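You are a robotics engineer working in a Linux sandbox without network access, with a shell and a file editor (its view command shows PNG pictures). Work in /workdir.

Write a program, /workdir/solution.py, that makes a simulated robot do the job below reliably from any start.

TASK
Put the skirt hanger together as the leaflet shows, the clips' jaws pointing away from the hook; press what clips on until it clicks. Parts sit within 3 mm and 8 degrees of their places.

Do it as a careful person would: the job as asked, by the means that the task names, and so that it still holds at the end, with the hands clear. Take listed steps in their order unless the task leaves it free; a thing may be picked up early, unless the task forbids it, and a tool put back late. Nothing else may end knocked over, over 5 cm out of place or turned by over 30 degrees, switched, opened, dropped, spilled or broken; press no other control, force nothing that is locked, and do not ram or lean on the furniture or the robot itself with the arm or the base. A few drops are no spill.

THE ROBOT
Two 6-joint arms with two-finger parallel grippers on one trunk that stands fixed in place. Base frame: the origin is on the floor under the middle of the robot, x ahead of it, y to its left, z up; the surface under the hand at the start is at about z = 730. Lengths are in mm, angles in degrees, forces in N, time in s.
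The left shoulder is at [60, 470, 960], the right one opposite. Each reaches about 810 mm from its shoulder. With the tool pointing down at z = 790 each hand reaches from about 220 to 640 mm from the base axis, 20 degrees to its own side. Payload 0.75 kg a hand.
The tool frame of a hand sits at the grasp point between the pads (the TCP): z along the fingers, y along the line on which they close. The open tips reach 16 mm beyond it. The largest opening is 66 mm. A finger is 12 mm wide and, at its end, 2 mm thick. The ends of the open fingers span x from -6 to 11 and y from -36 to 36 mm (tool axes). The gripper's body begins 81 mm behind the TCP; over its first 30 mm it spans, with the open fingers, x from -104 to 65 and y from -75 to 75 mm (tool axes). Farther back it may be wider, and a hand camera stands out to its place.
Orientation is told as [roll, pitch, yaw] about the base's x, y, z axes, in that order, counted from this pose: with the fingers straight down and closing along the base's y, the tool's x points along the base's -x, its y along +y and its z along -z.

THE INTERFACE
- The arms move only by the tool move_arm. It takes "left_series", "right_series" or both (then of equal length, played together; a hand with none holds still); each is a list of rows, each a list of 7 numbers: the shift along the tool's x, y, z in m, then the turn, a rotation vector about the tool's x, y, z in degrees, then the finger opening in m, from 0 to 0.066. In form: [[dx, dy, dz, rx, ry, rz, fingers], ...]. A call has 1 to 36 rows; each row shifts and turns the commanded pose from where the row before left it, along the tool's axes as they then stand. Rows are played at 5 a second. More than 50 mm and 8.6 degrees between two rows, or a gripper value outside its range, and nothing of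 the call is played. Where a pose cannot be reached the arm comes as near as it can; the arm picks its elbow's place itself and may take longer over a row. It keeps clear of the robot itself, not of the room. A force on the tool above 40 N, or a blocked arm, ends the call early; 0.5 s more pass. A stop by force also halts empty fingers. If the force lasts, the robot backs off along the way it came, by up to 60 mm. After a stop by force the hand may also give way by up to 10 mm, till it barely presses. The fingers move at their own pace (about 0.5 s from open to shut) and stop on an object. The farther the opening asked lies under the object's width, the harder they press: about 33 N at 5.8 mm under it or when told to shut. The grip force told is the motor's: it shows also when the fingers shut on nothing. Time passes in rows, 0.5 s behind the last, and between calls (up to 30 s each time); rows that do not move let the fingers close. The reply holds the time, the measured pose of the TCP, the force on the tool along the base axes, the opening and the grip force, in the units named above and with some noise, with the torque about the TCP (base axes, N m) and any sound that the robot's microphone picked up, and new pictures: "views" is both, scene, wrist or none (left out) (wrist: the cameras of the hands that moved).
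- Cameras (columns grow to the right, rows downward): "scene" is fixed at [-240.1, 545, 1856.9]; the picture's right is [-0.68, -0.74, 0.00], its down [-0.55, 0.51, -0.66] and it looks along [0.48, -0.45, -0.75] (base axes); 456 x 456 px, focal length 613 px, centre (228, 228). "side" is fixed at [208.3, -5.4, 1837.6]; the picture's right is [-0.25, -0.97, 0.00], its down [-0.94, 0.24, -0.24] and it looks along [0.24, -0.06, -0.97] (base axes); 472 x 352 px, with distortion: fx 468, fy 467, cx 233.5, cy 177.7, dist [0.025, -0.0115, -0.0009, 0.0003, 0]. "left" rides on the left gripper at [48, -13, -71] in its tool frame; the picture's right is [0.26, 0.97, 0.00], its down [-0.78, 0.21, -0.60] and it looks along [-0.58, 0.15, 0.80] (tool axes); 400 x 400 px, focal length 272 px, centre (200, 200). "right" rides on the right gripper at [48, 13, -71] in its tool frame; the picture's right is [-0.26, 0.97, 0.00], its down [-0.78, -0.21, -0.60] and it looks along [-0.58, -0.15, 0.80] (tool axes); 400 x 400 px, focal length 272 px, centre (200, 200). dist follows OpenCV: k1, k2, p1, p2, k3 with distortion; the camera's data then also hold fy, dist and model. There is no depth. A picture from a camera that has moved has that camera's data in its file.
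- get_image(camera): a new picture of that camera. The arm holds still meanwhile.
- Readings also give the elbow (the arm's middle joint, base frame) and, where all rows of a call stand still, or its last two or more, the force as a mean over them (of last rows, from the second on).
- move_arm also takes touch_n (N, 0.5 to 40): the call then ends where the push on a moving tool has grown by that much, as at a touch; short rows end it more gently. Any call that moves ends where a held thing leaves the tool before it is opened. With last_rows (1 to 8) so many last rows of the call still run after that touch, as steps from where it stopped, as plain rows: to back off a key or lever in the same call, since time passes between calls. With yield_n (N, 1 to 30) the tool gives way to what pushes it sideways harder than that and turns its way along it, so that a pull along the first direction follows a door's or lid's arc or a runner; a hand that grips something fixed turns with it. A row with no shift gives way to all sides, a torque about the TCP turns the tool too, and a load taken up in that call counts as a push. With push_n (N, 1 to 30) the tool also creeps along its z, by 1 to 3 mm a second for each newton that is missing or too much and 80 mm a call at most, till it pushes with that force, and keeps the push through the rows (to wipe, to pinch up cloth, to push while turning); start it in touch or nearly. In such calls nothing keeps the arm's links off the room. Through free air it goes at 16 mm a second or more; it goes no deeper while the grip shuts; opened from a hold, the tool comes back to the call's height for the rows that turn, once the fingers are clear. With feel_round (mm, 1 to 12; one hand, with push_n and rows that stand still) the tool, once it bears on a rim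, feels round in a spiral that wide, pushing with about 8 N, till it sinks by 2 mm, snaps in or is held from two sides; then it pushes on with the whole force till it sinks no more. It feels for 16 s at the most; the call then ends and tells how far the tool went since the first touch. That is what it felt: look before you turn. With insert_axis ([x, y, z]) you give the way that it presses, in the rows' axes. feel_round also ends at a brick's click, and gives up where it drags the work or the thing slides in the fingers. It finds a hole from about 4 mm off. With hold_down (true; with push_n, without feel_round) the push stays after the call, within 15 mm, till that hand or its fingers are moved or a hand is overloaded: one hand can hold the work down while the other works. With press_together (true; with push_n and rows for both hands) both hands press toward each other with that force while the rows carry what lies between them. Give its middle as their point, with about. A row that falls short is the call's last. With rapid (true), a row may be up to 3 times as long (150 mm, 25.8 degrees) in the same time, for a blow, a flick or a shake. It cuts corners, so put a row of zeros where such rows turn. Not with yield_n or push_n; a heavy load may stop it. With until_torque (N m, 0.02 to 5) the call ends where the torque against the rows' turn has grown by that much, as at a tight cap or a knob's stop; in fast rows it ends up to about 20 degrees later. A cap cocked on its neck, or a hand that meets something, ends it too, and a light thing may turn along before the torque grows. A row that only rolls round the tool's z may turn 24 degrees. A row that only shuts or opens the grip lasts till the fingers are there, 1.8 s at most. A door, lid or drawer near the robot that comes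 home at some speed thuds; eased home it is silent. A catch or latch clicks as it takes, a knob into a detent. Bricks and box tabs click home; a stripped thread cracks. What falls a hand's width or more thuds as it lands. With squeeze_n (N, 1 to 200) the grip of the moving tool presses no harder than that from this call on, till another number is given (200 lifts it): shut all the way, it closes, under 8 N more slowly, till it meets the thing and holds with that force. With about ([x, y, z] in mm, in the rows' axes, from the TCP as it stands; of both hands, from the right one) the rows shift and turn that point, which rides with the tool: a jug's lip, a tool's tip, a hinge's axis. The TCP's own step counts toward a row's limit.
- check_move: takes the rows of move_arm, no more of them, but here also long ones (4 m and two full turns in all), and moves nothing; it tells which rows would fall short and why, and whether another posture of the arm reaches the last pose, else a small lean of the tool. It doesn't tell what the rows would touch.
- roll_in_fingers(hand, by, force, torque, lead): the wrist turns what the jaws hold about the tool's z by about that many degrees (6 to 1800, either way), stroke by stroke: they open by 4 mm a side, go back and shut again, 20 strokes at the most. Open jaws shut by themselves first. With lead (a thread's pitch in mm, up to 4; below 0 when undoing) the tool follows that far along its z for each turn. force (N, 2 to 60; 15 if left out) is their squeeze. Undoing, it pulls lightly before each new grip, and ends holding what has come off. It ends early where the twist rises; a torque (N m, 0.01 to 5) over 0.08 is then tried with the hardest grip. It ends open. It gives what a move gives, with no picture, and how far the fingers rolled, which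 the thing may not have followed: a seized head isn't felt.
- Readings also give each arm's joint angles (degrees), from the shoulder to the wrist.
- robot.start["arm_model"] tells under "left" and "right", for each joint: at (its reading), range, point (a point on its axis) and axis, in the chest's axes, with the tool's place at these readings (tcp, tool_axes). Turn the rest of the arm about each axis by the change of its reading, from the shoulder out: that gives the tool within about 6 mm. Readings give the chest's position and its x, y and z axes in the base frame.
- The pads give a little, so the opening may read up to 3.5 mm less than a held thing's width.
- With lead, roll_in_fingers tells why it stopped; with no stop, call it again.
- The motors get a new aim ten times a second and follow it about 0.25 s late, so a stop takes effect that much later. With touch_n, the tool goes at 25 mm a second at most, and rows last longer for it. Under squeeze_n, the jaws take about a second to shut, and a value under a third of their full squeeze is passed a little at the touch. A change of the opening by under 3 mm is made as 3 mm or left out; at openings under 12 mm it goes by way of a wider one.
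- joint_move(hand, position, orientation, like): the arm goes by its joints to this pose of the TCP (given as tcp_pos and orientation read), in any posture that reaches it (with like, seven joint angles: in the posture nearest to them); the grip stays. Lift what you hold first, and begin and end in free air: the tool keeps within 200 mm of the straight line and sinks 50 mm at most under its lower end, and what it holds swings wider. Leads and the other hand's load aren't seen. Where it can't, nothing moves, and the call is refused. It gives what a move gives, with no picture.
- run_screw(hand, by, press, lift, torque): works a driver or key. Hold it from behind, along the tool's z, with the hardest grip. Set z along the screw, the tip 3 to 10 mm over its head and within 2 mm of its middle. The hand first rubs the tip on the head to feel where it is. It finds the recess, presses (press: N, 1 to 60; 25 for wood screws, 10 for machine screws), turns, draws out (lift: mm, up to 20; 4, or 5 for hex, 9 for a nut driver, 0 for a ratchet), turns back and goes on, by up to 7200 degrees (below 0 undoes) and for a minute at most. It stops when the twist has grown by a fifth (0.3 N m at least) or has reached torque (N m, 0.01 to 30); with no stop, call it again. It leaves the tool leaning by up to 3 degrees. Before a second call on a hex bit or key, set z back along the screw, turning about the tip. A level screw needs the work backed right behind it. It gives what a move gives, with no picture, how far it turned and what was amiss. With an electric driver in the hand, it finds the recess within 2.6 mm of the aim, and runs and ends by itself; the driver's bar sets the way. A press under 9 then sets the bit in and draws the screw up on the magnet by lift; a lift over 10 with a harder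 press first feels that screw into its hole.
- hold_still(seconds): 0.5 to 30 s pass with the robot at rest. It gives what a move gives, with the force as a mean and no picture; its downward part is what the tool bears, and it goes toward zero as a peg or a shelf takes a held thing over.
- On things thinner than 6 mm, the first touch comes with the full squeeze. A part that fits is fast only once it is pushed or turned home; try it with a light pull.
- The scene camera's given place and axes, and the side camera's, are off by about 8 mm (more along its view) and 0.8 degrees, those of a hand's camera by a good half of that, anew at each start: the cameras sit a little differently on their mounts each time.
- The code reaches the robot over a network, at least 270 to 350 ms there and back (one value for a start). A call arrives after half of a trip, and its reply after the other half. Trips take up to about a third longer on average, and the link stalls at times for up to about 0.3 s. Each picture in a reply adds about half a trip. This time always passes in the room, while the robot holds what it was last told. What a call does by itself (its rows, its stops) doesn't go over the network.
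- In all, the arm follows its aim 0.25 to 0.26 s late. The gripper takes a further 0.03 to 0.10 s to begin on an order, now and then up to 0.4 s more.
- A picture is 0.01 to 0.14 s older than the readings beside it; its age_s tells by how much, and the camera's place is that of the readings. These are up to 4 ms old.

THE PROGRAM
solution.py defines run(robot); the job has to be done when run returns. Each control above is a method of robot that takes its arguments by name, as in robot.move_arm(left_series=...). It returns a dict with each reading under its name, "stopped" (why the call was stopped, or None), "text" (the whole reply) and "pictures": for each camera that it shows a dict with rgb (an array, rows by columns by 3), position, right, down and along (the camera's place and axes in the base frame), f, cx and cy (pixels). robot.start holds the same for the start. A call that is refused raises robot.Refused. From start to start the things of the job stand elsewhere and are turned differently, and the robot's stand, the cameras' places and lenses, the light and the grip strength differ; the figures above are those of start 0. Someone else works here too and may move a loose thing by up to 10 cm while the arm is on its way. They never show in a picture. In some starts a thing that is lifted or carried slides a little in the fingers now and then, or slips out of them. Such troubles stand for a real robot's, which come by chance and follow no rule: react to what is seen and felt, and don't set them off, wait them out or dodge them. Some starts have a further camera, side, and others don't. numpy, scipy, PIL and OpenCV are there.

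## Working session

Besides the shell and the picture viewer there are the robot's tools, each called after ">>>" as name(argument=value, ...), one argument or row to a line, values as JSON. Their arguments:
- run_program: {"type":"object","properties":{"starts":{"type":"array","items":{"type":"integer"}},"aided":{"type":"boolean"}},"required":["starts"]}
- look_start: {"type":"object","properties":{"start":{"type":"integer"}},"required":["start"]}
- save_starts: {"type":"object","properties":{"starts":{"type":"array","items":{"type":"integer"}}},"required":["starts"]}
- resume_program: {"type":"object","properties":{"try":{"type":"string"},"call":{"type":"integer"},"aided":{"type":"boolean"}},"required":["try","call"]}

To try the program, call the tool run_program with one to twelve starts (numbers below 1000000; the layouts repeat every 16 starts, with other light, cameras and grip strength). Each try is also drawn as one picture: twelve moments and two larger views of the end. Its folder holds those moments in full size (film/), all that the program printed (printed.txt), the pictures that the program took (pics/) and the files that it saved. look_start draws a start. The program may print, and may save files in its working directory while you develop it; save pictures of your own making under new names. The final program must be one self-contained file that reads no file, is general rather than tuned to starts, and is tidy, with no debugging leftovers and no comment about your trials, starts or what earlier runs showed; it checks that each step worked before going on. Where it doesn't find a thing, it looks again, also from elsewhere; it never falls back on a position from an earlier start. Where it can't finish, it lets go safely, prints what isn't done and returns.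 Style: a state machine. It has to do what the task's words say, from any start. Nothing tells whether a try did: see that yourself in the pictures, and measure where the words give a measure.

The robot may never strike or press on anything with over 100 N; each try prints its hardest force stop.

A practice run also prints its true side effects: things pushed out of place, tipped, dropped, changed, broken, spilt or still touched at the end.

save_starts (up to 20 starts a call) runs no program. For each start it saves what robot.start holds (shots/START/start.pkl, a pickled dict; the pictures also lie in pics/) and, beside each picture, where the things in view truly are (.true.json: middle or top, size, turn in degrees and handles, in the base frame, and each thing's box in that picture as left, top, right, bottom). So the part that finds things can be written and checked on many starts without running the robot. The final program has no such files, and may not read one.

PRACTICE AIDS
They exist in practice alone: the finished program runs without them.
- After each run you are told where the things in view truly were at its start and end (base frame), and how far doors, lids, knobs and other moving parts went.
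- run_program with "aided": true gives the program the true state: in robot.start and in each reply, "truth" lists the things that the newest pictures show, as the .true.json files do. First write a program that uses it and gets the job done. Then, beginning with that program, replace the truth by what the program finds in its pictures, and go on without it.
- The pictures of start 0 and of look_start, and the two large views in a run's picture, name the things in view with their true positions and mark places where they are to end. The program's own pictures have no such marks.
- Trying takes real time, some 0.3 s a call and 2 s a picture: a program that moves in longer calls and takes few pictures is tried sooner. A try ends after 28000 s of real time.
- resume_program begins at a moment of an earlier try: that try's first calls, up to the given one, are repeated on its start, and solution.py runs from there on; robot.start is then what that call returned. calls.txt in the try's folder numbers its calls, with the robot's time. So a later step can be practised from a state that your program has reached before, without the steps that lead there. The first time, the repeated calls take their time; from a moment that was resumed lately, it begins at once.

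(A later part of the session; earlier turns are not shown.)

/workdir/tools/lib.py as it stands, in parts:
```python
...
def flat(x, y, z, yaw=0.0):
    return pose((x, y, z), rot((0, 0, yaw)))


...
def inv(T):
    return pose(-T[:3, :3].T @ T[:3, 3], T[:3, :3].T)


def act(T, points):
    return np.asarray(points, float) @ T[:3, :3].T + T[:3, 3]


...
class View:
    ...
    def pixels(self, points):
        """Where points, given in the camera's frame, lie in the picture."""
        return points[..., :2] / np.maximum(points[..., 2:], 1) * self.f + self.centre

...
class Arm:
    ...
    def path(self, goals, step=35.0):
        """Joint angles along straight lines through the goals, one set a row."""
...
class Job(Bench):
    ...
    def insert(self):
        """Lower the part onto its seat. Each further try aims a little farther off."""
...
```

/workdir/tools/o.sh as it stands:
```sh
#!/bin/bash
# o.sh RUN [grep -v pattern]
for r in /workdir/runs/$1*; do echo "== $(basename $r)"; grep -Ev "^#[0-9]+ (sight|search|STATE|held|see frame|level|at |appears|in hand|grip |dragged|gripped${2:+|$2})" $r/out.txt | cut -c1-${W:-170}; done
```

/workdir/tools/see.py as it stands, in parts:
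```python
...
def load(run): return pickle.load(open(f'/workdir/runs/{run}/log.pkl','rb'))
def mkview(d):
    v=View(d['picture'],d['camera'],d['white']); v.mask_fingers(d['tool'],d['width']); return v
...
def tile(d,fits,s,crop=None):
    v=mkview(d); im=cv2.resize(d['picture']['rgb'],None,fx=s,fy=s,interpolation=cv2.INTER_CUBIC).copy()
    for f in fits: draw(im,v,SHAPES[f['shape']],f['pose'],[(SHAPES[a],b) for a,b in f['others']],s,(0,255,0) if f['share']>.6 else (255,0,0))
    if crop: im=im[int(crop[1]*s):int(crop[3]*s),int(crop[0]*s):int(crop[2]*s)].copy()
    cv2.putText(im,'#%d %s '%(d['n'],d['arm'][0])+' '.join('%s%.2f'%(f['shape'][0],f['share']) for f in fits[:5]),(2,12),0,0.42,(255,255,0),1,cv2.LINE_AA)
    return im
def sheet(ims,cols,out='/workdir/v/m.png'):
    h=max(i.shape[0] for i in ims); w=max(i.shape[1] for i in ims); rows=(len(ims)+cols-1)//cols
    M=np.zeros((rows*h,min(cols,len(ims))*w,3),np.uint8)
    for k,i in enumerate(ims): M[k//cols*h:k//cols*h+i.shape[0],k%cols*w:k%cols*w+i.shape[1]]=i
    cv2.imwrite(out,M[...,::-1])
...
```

```bash
cd /workdir; W=130 tools/o.sh 024_start0 'clip \[|hook \[|plate \[|marker \[|cap \[|strip \[|bar \[|sound|drag|move |laid|error|inspect|MARK'; for r in 2 3 8; do echo == $r; tail -22 runs/024_start$r/out.txt | cut -c1-130; done
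```

```text
== 024_start0
#98 hover [ 1.69 -2.   14.16 -0.42 -0.28 -0.21] bias(0.7 0.0 0.8 y-0.2)
#99 probe [-0.72  0.73  7.7  -0.1   0.1  -0.36] [-5.8 -6.6  1.6]
#100 down [ 0.02  0.28  0.47 -0.06  0.09 -0.01] [-0.1  0.4  7.7] true(417 -95 738 y90 t0)
#100 IN bar 0
#101 press [0.01 0.33 0.45 0.05 0.19 0.08] [-3.4 -4.2 12.8]
#105 CHECK bar 0.9 [-0.24 -0.37  0.16 -0.25  0.35  0.01] true(417 -95 738 y90 t0) true(382 -94 730 y-90 t0)
#137 hover [ 1.19 -0.68 14.14 -0.16 -0.11 -0.37] bias(0.2 0.3 0.7 y0.6)
#138 probe [-0.5   0.65  9.22 -0.05 -0.02 -0.29] [-4.1 -5.4  1.9]
#139 down [-0.54  1.46  1.03  0.3   0.15 -0.16] [1.6 0.6 2.8] true(359 -93 738 y90 t0)
#139 IN bar 0
#140 press [-0.54  1.45  0.    0.42  0.24 -0.08] [ 2.2  2.4 12. ]
#144 CHECK bar 0.88 [-0.5  -0.47  0.17 -0.43  0.39 -0.  ] true(359 -93 738 y89 t0) true(384 -93 730 y-91 t0)
#172 hover [ 0.25 -0.67 15.14 -0.05 -0.18  0.06] bias(-1.2 0.3 0.7 y0.1)
#173 probe [ 1.89 -0.78  7.26 -0.22 -0.49  0.13] [-1.3 -0.5  2.3]
#174 down [ 2.83 -0.49  0.37 -0.39 -0.5  -0.01] [-2.8 -4.   8.3] true(305 -95 738 y89 t1)
#174 IN bar 0
#175 press [ 1.61  0.2   0.22 -0.18 -0.21 -0.13] [-0.6  0.1 16.6]
#179 CHECK bar 0.89 [-0.59 -0.28 -0.24 -0.33  0.48  0.07] true(306 -94 738 y89 t0) true(390 -95 730 y-91 t0)
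#203 SLID [ 0.    0.   -0.    0.    1.03  0.  ]
#207 hover [ 0.36  0.12 10.07  0.28 -0.24 -0.18] bias(-0.1 -0.2 1.1 y-0.2)
#208 probe [-1.26  0.02  2.22  0.13  0.37  0.41] [-1.4 -0.5  5.8]
#209 down [-1.59  2.53  2.28  0.32  0.16  0.2 ] [-5.1 -4.9  9. ] true(366 -228 744 y89 t1)
#209 IN strip 0
#210      t=498.3 move_arm   {'heard': 'snap'}
#210 press [-2.12  2.94  0.91  0.22  0.35 -0.19] [-5.1 -4.9 15.2]
#214 CHECK strip 0.83 [-0.31 -0.74  2.02 -0.03  0.04 -0.22] true(366 -227 744 y89 t0) true(393 -93 730 y-91 t0)
#230 hover [ 0.25 -0.19 11.38 -0.22  0.04  0.26] bias(-0.2 1.2 0.4 y-0.7)
#231 probe [-0.47 -1.3   2.41 -0.13  0.24  0.05] [-1.1  2.1  3.5]
#232 down [-0.14 -0.57  2.37 -0.03  0.14  0.04] [-2.   2.7  7. ] true(370 42 745 y-91 t0)
#232 IN strip 0
#233 press [ 0.18 -0.25  2.03  0.06  0.03 -0.06] [-1.5  0.5 13.3]
#234      t=539.5 move_arm   {'heard': 'snap'}
#234 press [-0.06 -0.49  0.77 -0.04  0.13 -0.06] [-2.9  2.5 19.4]
#238 CHECK strip 0.9 [-0.84 -0.76  2.48 -0.16  0.18 -0.03] true(370 43 744 y-91 t0) true(393 -93 730 y-91 t0)
#248 SLID [ 0.   -0.    2.73  0.   -3.31  6.22]
#256 hover [ 0.01 -0.01 14.37  0.24  0.27 -0.1 ] bias(0.5 -0.2 -1.1 y-6.1)
#257 probe [ 0.19  0.28  8.97  0.06 -0.03  0.02] [-7.  -8.9  3.8]
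#258 SLID [ 0.   -0.    2.59  0.   -3.22  6.45]
#262 hover [ 0.47 -0.27 11.23 -0.18  0.01 -0.09] bias(-0.1 0.5 -1.3 y-7.1)
#263 probe [ 0.65  0.21  8.5  -0.07  0.02 -0.02] [ -8.2 -10.6   9.4]
#264 down [-3.04  2.97  7.7   0.4   0.55 -0.05] [-6.9 -8.4  8.7] true(422 -15 741 y-84 t4)
#265 SLID [ 0.   -0.    2.95  0.   -3.62  6.53]
#269 hover [ 0.49  0.64 11.15 -0.08  0.12 -0.23] bias(0.0 -0.2 -1.4 y-6.2)
#270 probe [-1.01  2.22  9.1   0.22  0.23 -0.26] [ -7.4 -10.1   5.3]
#271 SLID [ 0.   -0.    2.76  0.   -3.28  6.67]
#276 hover [-1.03 -0.07 12.75 -0.14  0.12 -0.24] bias(0.5 0.1 -0.7 y-6.2)
#277 probe [-0.92  0.69  8.77  0.26  0.32 -0.43] [-3.5 -4.6  8.9]
#278 SLID [ 0.   -0.    2.88  0.   -3.08  6.77]
#282 hover [ 0.13  0.67 12.56 -0.11  0.03 -0.14] bias(0.2 -0.5 -0.9 y-6.1)
#283 probe [-2.04  2.52  9.7   0.37  0.34 -0.3 ] [-7.  -9.6  3.8]
#284 SLID [ 0.   -0.    2.93  0.   -3.02  6.8 ]
#288 hover [ 0.07  0.3  13.63  0.1   0.03 -0.43] bias(0.2 -0.8 -0.9 y-5.4)
#289 probe [-0.99  1.17  8.66  0.1   0.13 -0.44] [-6.3 -7.1  6. ]
#290 SLID [ 0.   -0.    2.92  0.   -3.22  6.88]
#297 hover [-0.6  -0.39 14.29 -0.15 -0.11 -0.23] bias(0.5 -0.6 -1.2 y-6.2)
#298 probe [-1.49  0.11 12.9  -0.06  0.09 -0.35] [-5.  -6.4  9.4]
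#299 SLID [ 0.   -0.    2.89  0.   -3.18  6.86]
#302 hover [ 0.21  0.76 12.91 -0.26 -0.02  0.08] bias(0.3 -0.4 -0.6 y-5.9)
#303 probe [-1.11  1.62  9.57  0.21  0.49 -0.03] [4.1 4.3 8.2]
#304 SLID [ 0.   -0.    3.    0.   -3.12  6.92]
#311 hover [-0.2   1.51 12.72  0.16  0.03  0.12] bias(-0.1 -0.6 -1.8 y-5.9)
#312 probe [-1.36  3.04  9.18  0.36  0.04  0.11] [-5.8 -8.6  5.2]
#313 SLID [ 0.   -0.    3.03  0.   -3.08  7.03]
#321 hover [-1.36  0.66 14.55  0.02  0.23  0.09] bias(-1.2 -0.5 -0.9 y-5.9)
#322 probe [ 0.01  0.31  8.58  0.06 -0.08  0.15] [-8.2 -9.5  4. ]
#323 SLID [ 0.   -0.    3.03  0.   -3.08  7.06]
#331 hover [ 0.86 -1.28 11.11 -0.09 -0.09 -0.42] bias(0.0 -0.4 -1.4 y-6.4)
#332 probe [-2.12  0.74  9.37  0.08  0.43 -0.34] [-2.4 -3.5  5. ]
#333 SLID [ 0.   -0.    3.09  0.   -3.22  7.04]
#339 hover [ 0.14 -0.84 12.64 -0.04 -0.    0.49] bias(-0.7 0.1 -0.9 y-6.5)
#340 probe [-1.39  2.28  9.18  0.53  0.53  0.29] [-3.5 -4.4  3.4]
#341 SLID [ 0.   -0.    2.85  0.   -3.21  7.07]
#346 hover [-0.86  0.66 13.97 -0.03  0.09  0.11] bias(-0.7 0.5 -0.5 y-5.9)
#347 probe [-0.02  0.63  8.82 -0.01 -0.12  0.08] [-8.1 -8.8  6.5]
#348 SLID [ 0.   -0.    3.03  0.   -3.36  7.07]
#352 hover [ 0.29  0.03 14.04 -0.    0.11 -0.31] bias(-0.6 -0.1 -0.5 y-6.3)
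#353 probe [-0.11  1.36  8.62  0.28  0.52 -0.5 ] [3.5 5.  8.7]
#353 END 5 t= 728.3 cpu 17
== 2
#71 STATE hand_over bar
#74 laid [-0.14  0.47 -1.77  0.17 -0.    0.09]
#76 STATE inspect bar
#78 inspect [0.91] 314.2 (315.4 -107.0 737.7 y-89.1 t0.2) true(308 -99 738 y-88 t0)
#78 level (315.4 -107.1 737.7 y-89.1 t0.0)
#78 STATE pick bar
#83 at [-0.28 -0.82 -0.59 -0.02  0.09  0.2 ] [-1.9 -5.7  2. ]
#84 grip 10.9 [-2.8 -4.9  2.4]
#84 appears [-0.03  0.03 -0.21  0.   -0.59 -0.43]
#85 STATE carry bar
#86 held 0.96 97.25 [ 0.51 -0.03 -0.07  0.01 -0.49  0.03] 10.9
#86 see frame right 341.4 0.87 [-0.15 -0.47  0.13 -0.03 -0.22 -0.15]
#86 see frame right 344.15 0.84 [-0.18  0.09 -0.33  0.01  0.17 -0.06]
#86 STATE insert bar
#93 hover [ 0.24  0.5  16.11  0.08 -0.07  0.2 ] bias(-1.0 0.5 0.7 y1.2)
#94 probe [-0.61  2.1   9.9   0.29 -0.09  0.1 ] [-4.8 -6.   2.7]
#95 down [-2.39  3.27  7.1   0.71  0.39 -0.02] [-0.9 -1.9 12.5] true(401 -94 738 y-89 t3)
#95 STATE carry bar
#96 held 0.93 112.26 [ 0.64 -0.16  0.23  0.12 -2.89  0.33] 10.9
#96 SLID [ 0.   -0.    0.    0.   -2.89  0.  ]
#96 see frame right 319.34 0.34 [3.78 1.89 0.3  0.09 0.1  1.34]
#96 END 0 t= 294.2 cpu 11
== 3
#119 grip 10.8 [-0.7 -2.7  3.9]
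#119 appears [-0.42 -0.03 -0.7  -0.03  0.33 -0.13]
#120 STATE carry bar
#121 held 0.84 167.39 [-0.14 -0.05  0.44  0.09 -0.69  0.27] 10.8
#121 see frame right 449.27 0.8 [ 1.18  0.22  0.02 -0.34 -0.17 -0.11]
#121 see frame right 274.3 0.89 [ 0.02 -0.68 -0.05  0.31 -0.05 -0.07]
#121 STATE insert bar
#125 hover [ 0.49  0.48 15.62 -0.13  0.1  -0.01] bias(-0.5 -0.5 1.2 y-0.0)
#126 probe [ 0.06  1.56 12.92  0.17  0.11  0.09] [-1.4 -2.7 11.2]
#126 STATE carry bar
#127 held 0.79 170.58 [-0.22 -0.07  0.64  0.14 -0.58  0.37] 10.8
#127 see frame right 443.21 0.77 [-1.38  1.44  0.13 -0.11 -0.04 -0.01]
#127 see frame right 274.75 0.89 [-0.06 -0.66 -0.09  0.17  0.03 -0.05]
#127 STATE insert bar
#130 hover [-0.71  0.22 16.23  0.12  0.02  0.04] bias(-0.7 0.2 0.8 y0.0)
#131 probe [-0.84  0.5   8.88  0.21  0.33 -0.14] [0.5 1.6 3.4]
#132 down [-2.52  3.32  6.67  0.7   0.54  0.05] [-6.9 -6.3 13.5] true(359 -94 738 y-90 t3)
#132 STATE carry bar
#133 held 0.86 184.5 [-0.3  -0.12  0.79  0.09 -2.58  0.42] 10.8
#133 SLID [-0.   -0.    0.    0.   -2.58  0.  ]
#133 see frame right 449.88 0.11 [-0.18 -6.63  0.16 -0.04  0.1   1.64]
#133 END 1 t= 381.9 cpu 12
== 8
#53 see frame left 369.05 0.85 [-1.9   1.59  0.25 -0.13  0.03 -0.17]
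#55 sound left [330.81 -29.97 730.  ] 1.2 [-5.1  8.3  8.4]
#56 error [-0.25  0.51 -0.5  -0.66  3.45 -3.59  3.11 -0.24  0.68 -0.02  0.23  0.08 -0.69]
#58 see frame right 368.81 0.84 [ 0.4  -1.24  0.33 -0.5  -0.24  0.21]
#60 sound right [ 327.83 -220.5   730.  ] 0.73 [ -9.5 -10.9  25.5]
#63 sound right [ 398.23 -166.01  730.  ] -0.24 [-8.1 -5.6 10.5]
#64 error [ 1.34  0.51 -0.47 -3.01  0.07 -3.44 -3.64  1.22  0.68 -0.21  0.11 -0.08 -0.46]
#64 MARK ready t= 237.3 cpu 10
#64 STATE choose bar
#64 move left 20.1 (394.0 82.0 743.0 y0.0 t0.0) (-9.9 0.0 11.3 y180.0 t156.0) False
#64 STATE inspect bar
#66 inspect [0.94] 313.05 (396.2 81.5 741.6 y0.3 t0.6) true(400 80 743 y0 t0)
#66 level (396.2 81.6 742.7 y0.2 t0.1)
#66 STATE pick bar
#71 at [ 0.13  0.56 -0.31 -0.22 -0.01 -0.01] [0.5 0.7 2.5]
#72 grip 10.9 [-1.   1.3  4.1]
#72 appears [-2.11  0.36  0.19  0.13 -0.25  0.03]
#73 STATE carry bar
#75 held 0.79 135.92 [-0.38 -0.39 -1.29  0.32  5.43  1.5 ] 10.9
#75 SLID [-0.   -0.   -0.    0.    5.43  1.5 ]
#75 see frame left 12.0 0.0 [-0.    0.01 -0.59  0.63  0.21 -0.  ]
#75 END 0 t= 269.1 cpu 10
```

View /workdir/runs/024_start8/film.png

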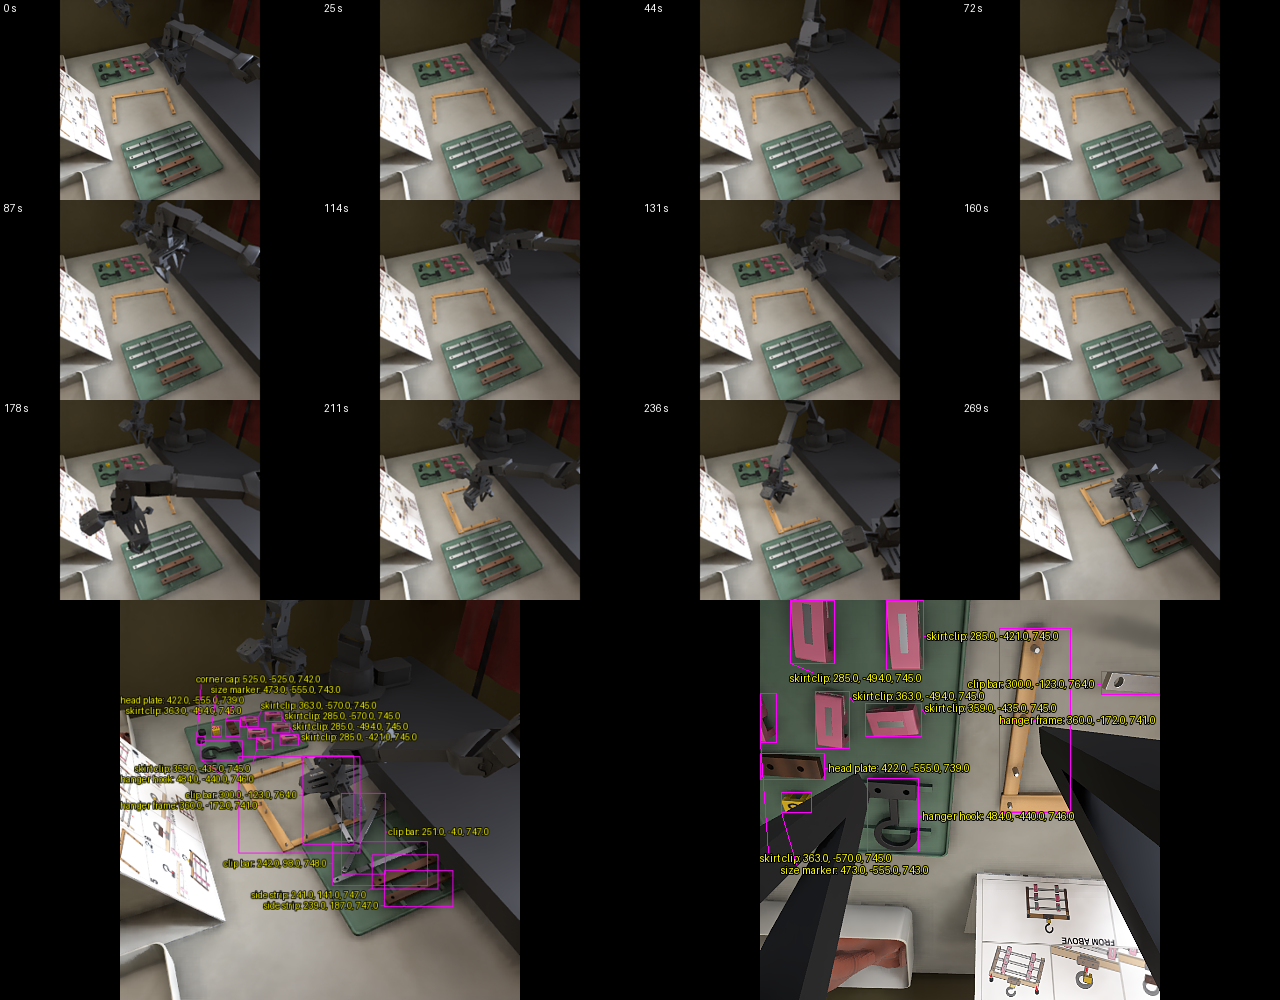

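```bash
cd /workdir && sed -n '/^#239/,/^#248/p' runs/024_start0/out.txt | cut -c1-130; python3 tools/see.py 024_start0 239 256 1.3 3
```

```text
3 views
```

View /workdir/v/m.png

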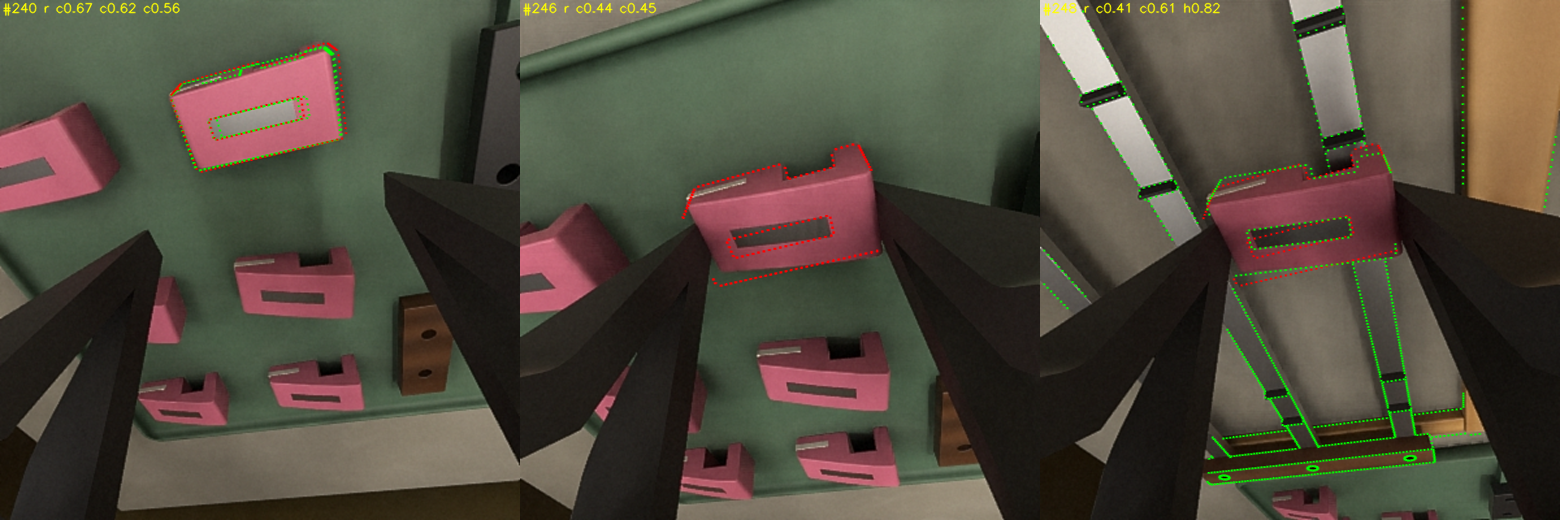

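```bash
cd /workdir && grep -E '^#(23[89]|24[0-8]) ' runs/024_start0/out.txt | cut -c1-130; cat > /tmp/b.py <<'EOF'
import sys; sys.path.insert(0,'/workdir/tools')
from see import *
calls,DATA,V,F=load('024_start0')
g=lambda n:[d for d in V if d['n']==n][0]
ims=[tile(g(240),[],4,(110,20,290,150)),tile(g(246),[],4,(110,95,290,225)),tile(g(246),[],4,(150,245,330,375)),tile(g(240),[],4,(90,175,270,335))]
sheet(ims,2)
EOF
python3 /tmp/b.py
```

```text
#238 see frame left 257.4 0.89 [ 0.67 -0.09 -0.49 -0.21  0.07 -0.09]
#238 CHECK strip 0.9 [-0.84 -0.76  2.48 -0.16  0.18 -0.03] true(370 43 744 y-91 t0) true(393 -93 730 y-91 t0)
#238 MARK 5 t= 545.7 cpu 14
#238 STATE choose clip
#238 move right 9.92 (404.0 -314.0 735.0 y-87.3 t0.0) (3.8 0.8 24.7 y0.0 t180.0) True
#238 STATE inspect clip
#240 inspect [0.67, 0.62] 181.3 (408.9 -314.3 732.0 y-89.1 t0.4) true(413 -321 735 y-86 t0)
#240 level (409.6 -313.4 735.0 y-88.5 t0.0)
#240 STATE pick clip
#245 at [-0.91  0.21 -0.46 -0.18 -0.02 -0.02] [1.7 0.9 2.2]
#246 grip 46.9 [-0.2  0.7  5.6]
#246 appears [-1.32  0.28  0.64  0.34  1.4  -0.78]
#247 STATE carry clip
#248 held 0.61 167.51 [ 0.41 -0.27  2.73  0.06 -3.31  6.22] 46.9
#248 SLID [ 0.   -0.    2.73  0.   -3.31  6.22]
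#248 see frame right 777.4 0.82 [-0.25  1.43  0.07  0.5  -0.42  0.1 ]
#248 STATE insert clip
```

View /workdir/v/m.png

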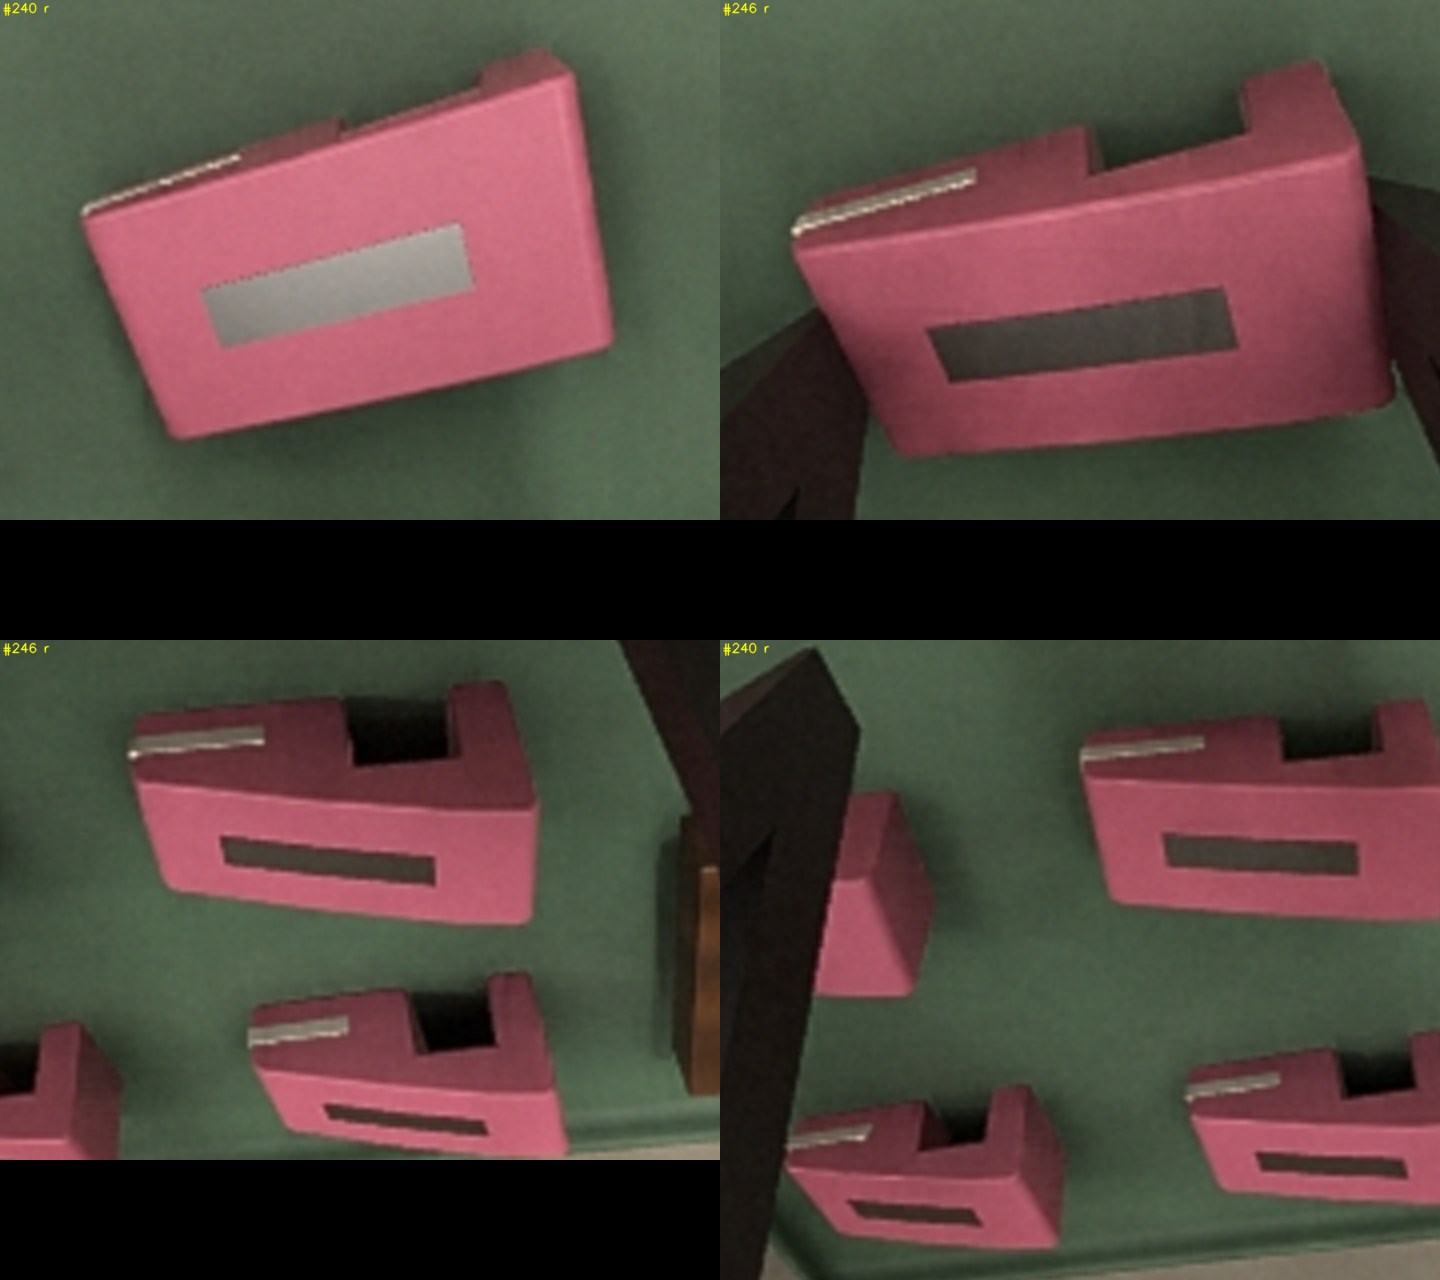

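```bash
cd /workdir && cat > /tmp/b.py <<'EOF'
import sys; sys.path.insert(0,'/workdir/tools')
from see import *
calls,DATA,V,F=load('024_start0')
g=lambda n:[d for d in V if d['n']==n][0]
G=flat(409.6,-313.4,0,-88.5)@inv(flat(413,-321,0,-86))
ims=[]
for n,(x,y,yaw) in ((246,(413,-321,-86)),(246,(413,-394,-95)),(240,(413,-394,-95)),(246,(413,-470,-88))):
    d=g(n); v=mkview(d); T=G@flat(x,y,735,yaw)
    Y,Z=np.meshgrid(np.arange(-30,30,1/12),np.arange(24,-4,-1/12))
    k=np.sign(act(inv(T),v.camera[:3,3])[0])
    pts=act(inv(v.camera)@T,np.dstack([0*Y+k*11.8,Y,Z])); uv=v.pixels(pts).astype(np.float32)
    im=cv2.remap(d['picture']['rgb'],uv[...,0],uv[...,1],cv2.INTER_CUBIC)
    im=np.clip(im.astype(float)*1.5,0,255).astype(np.uint8)
    for a in range(-25,30,5):
        for b in range(0,24,2): cv2.circle(im,(int((a+30)*12),int((24-b)*12)),1+(a%10==0 and b%10==0),(255,255,0),-1)
    ims.append(im)
sheet(ims,2)
EOF
python3 /tmp/b.py
```

```text
(no output)
```

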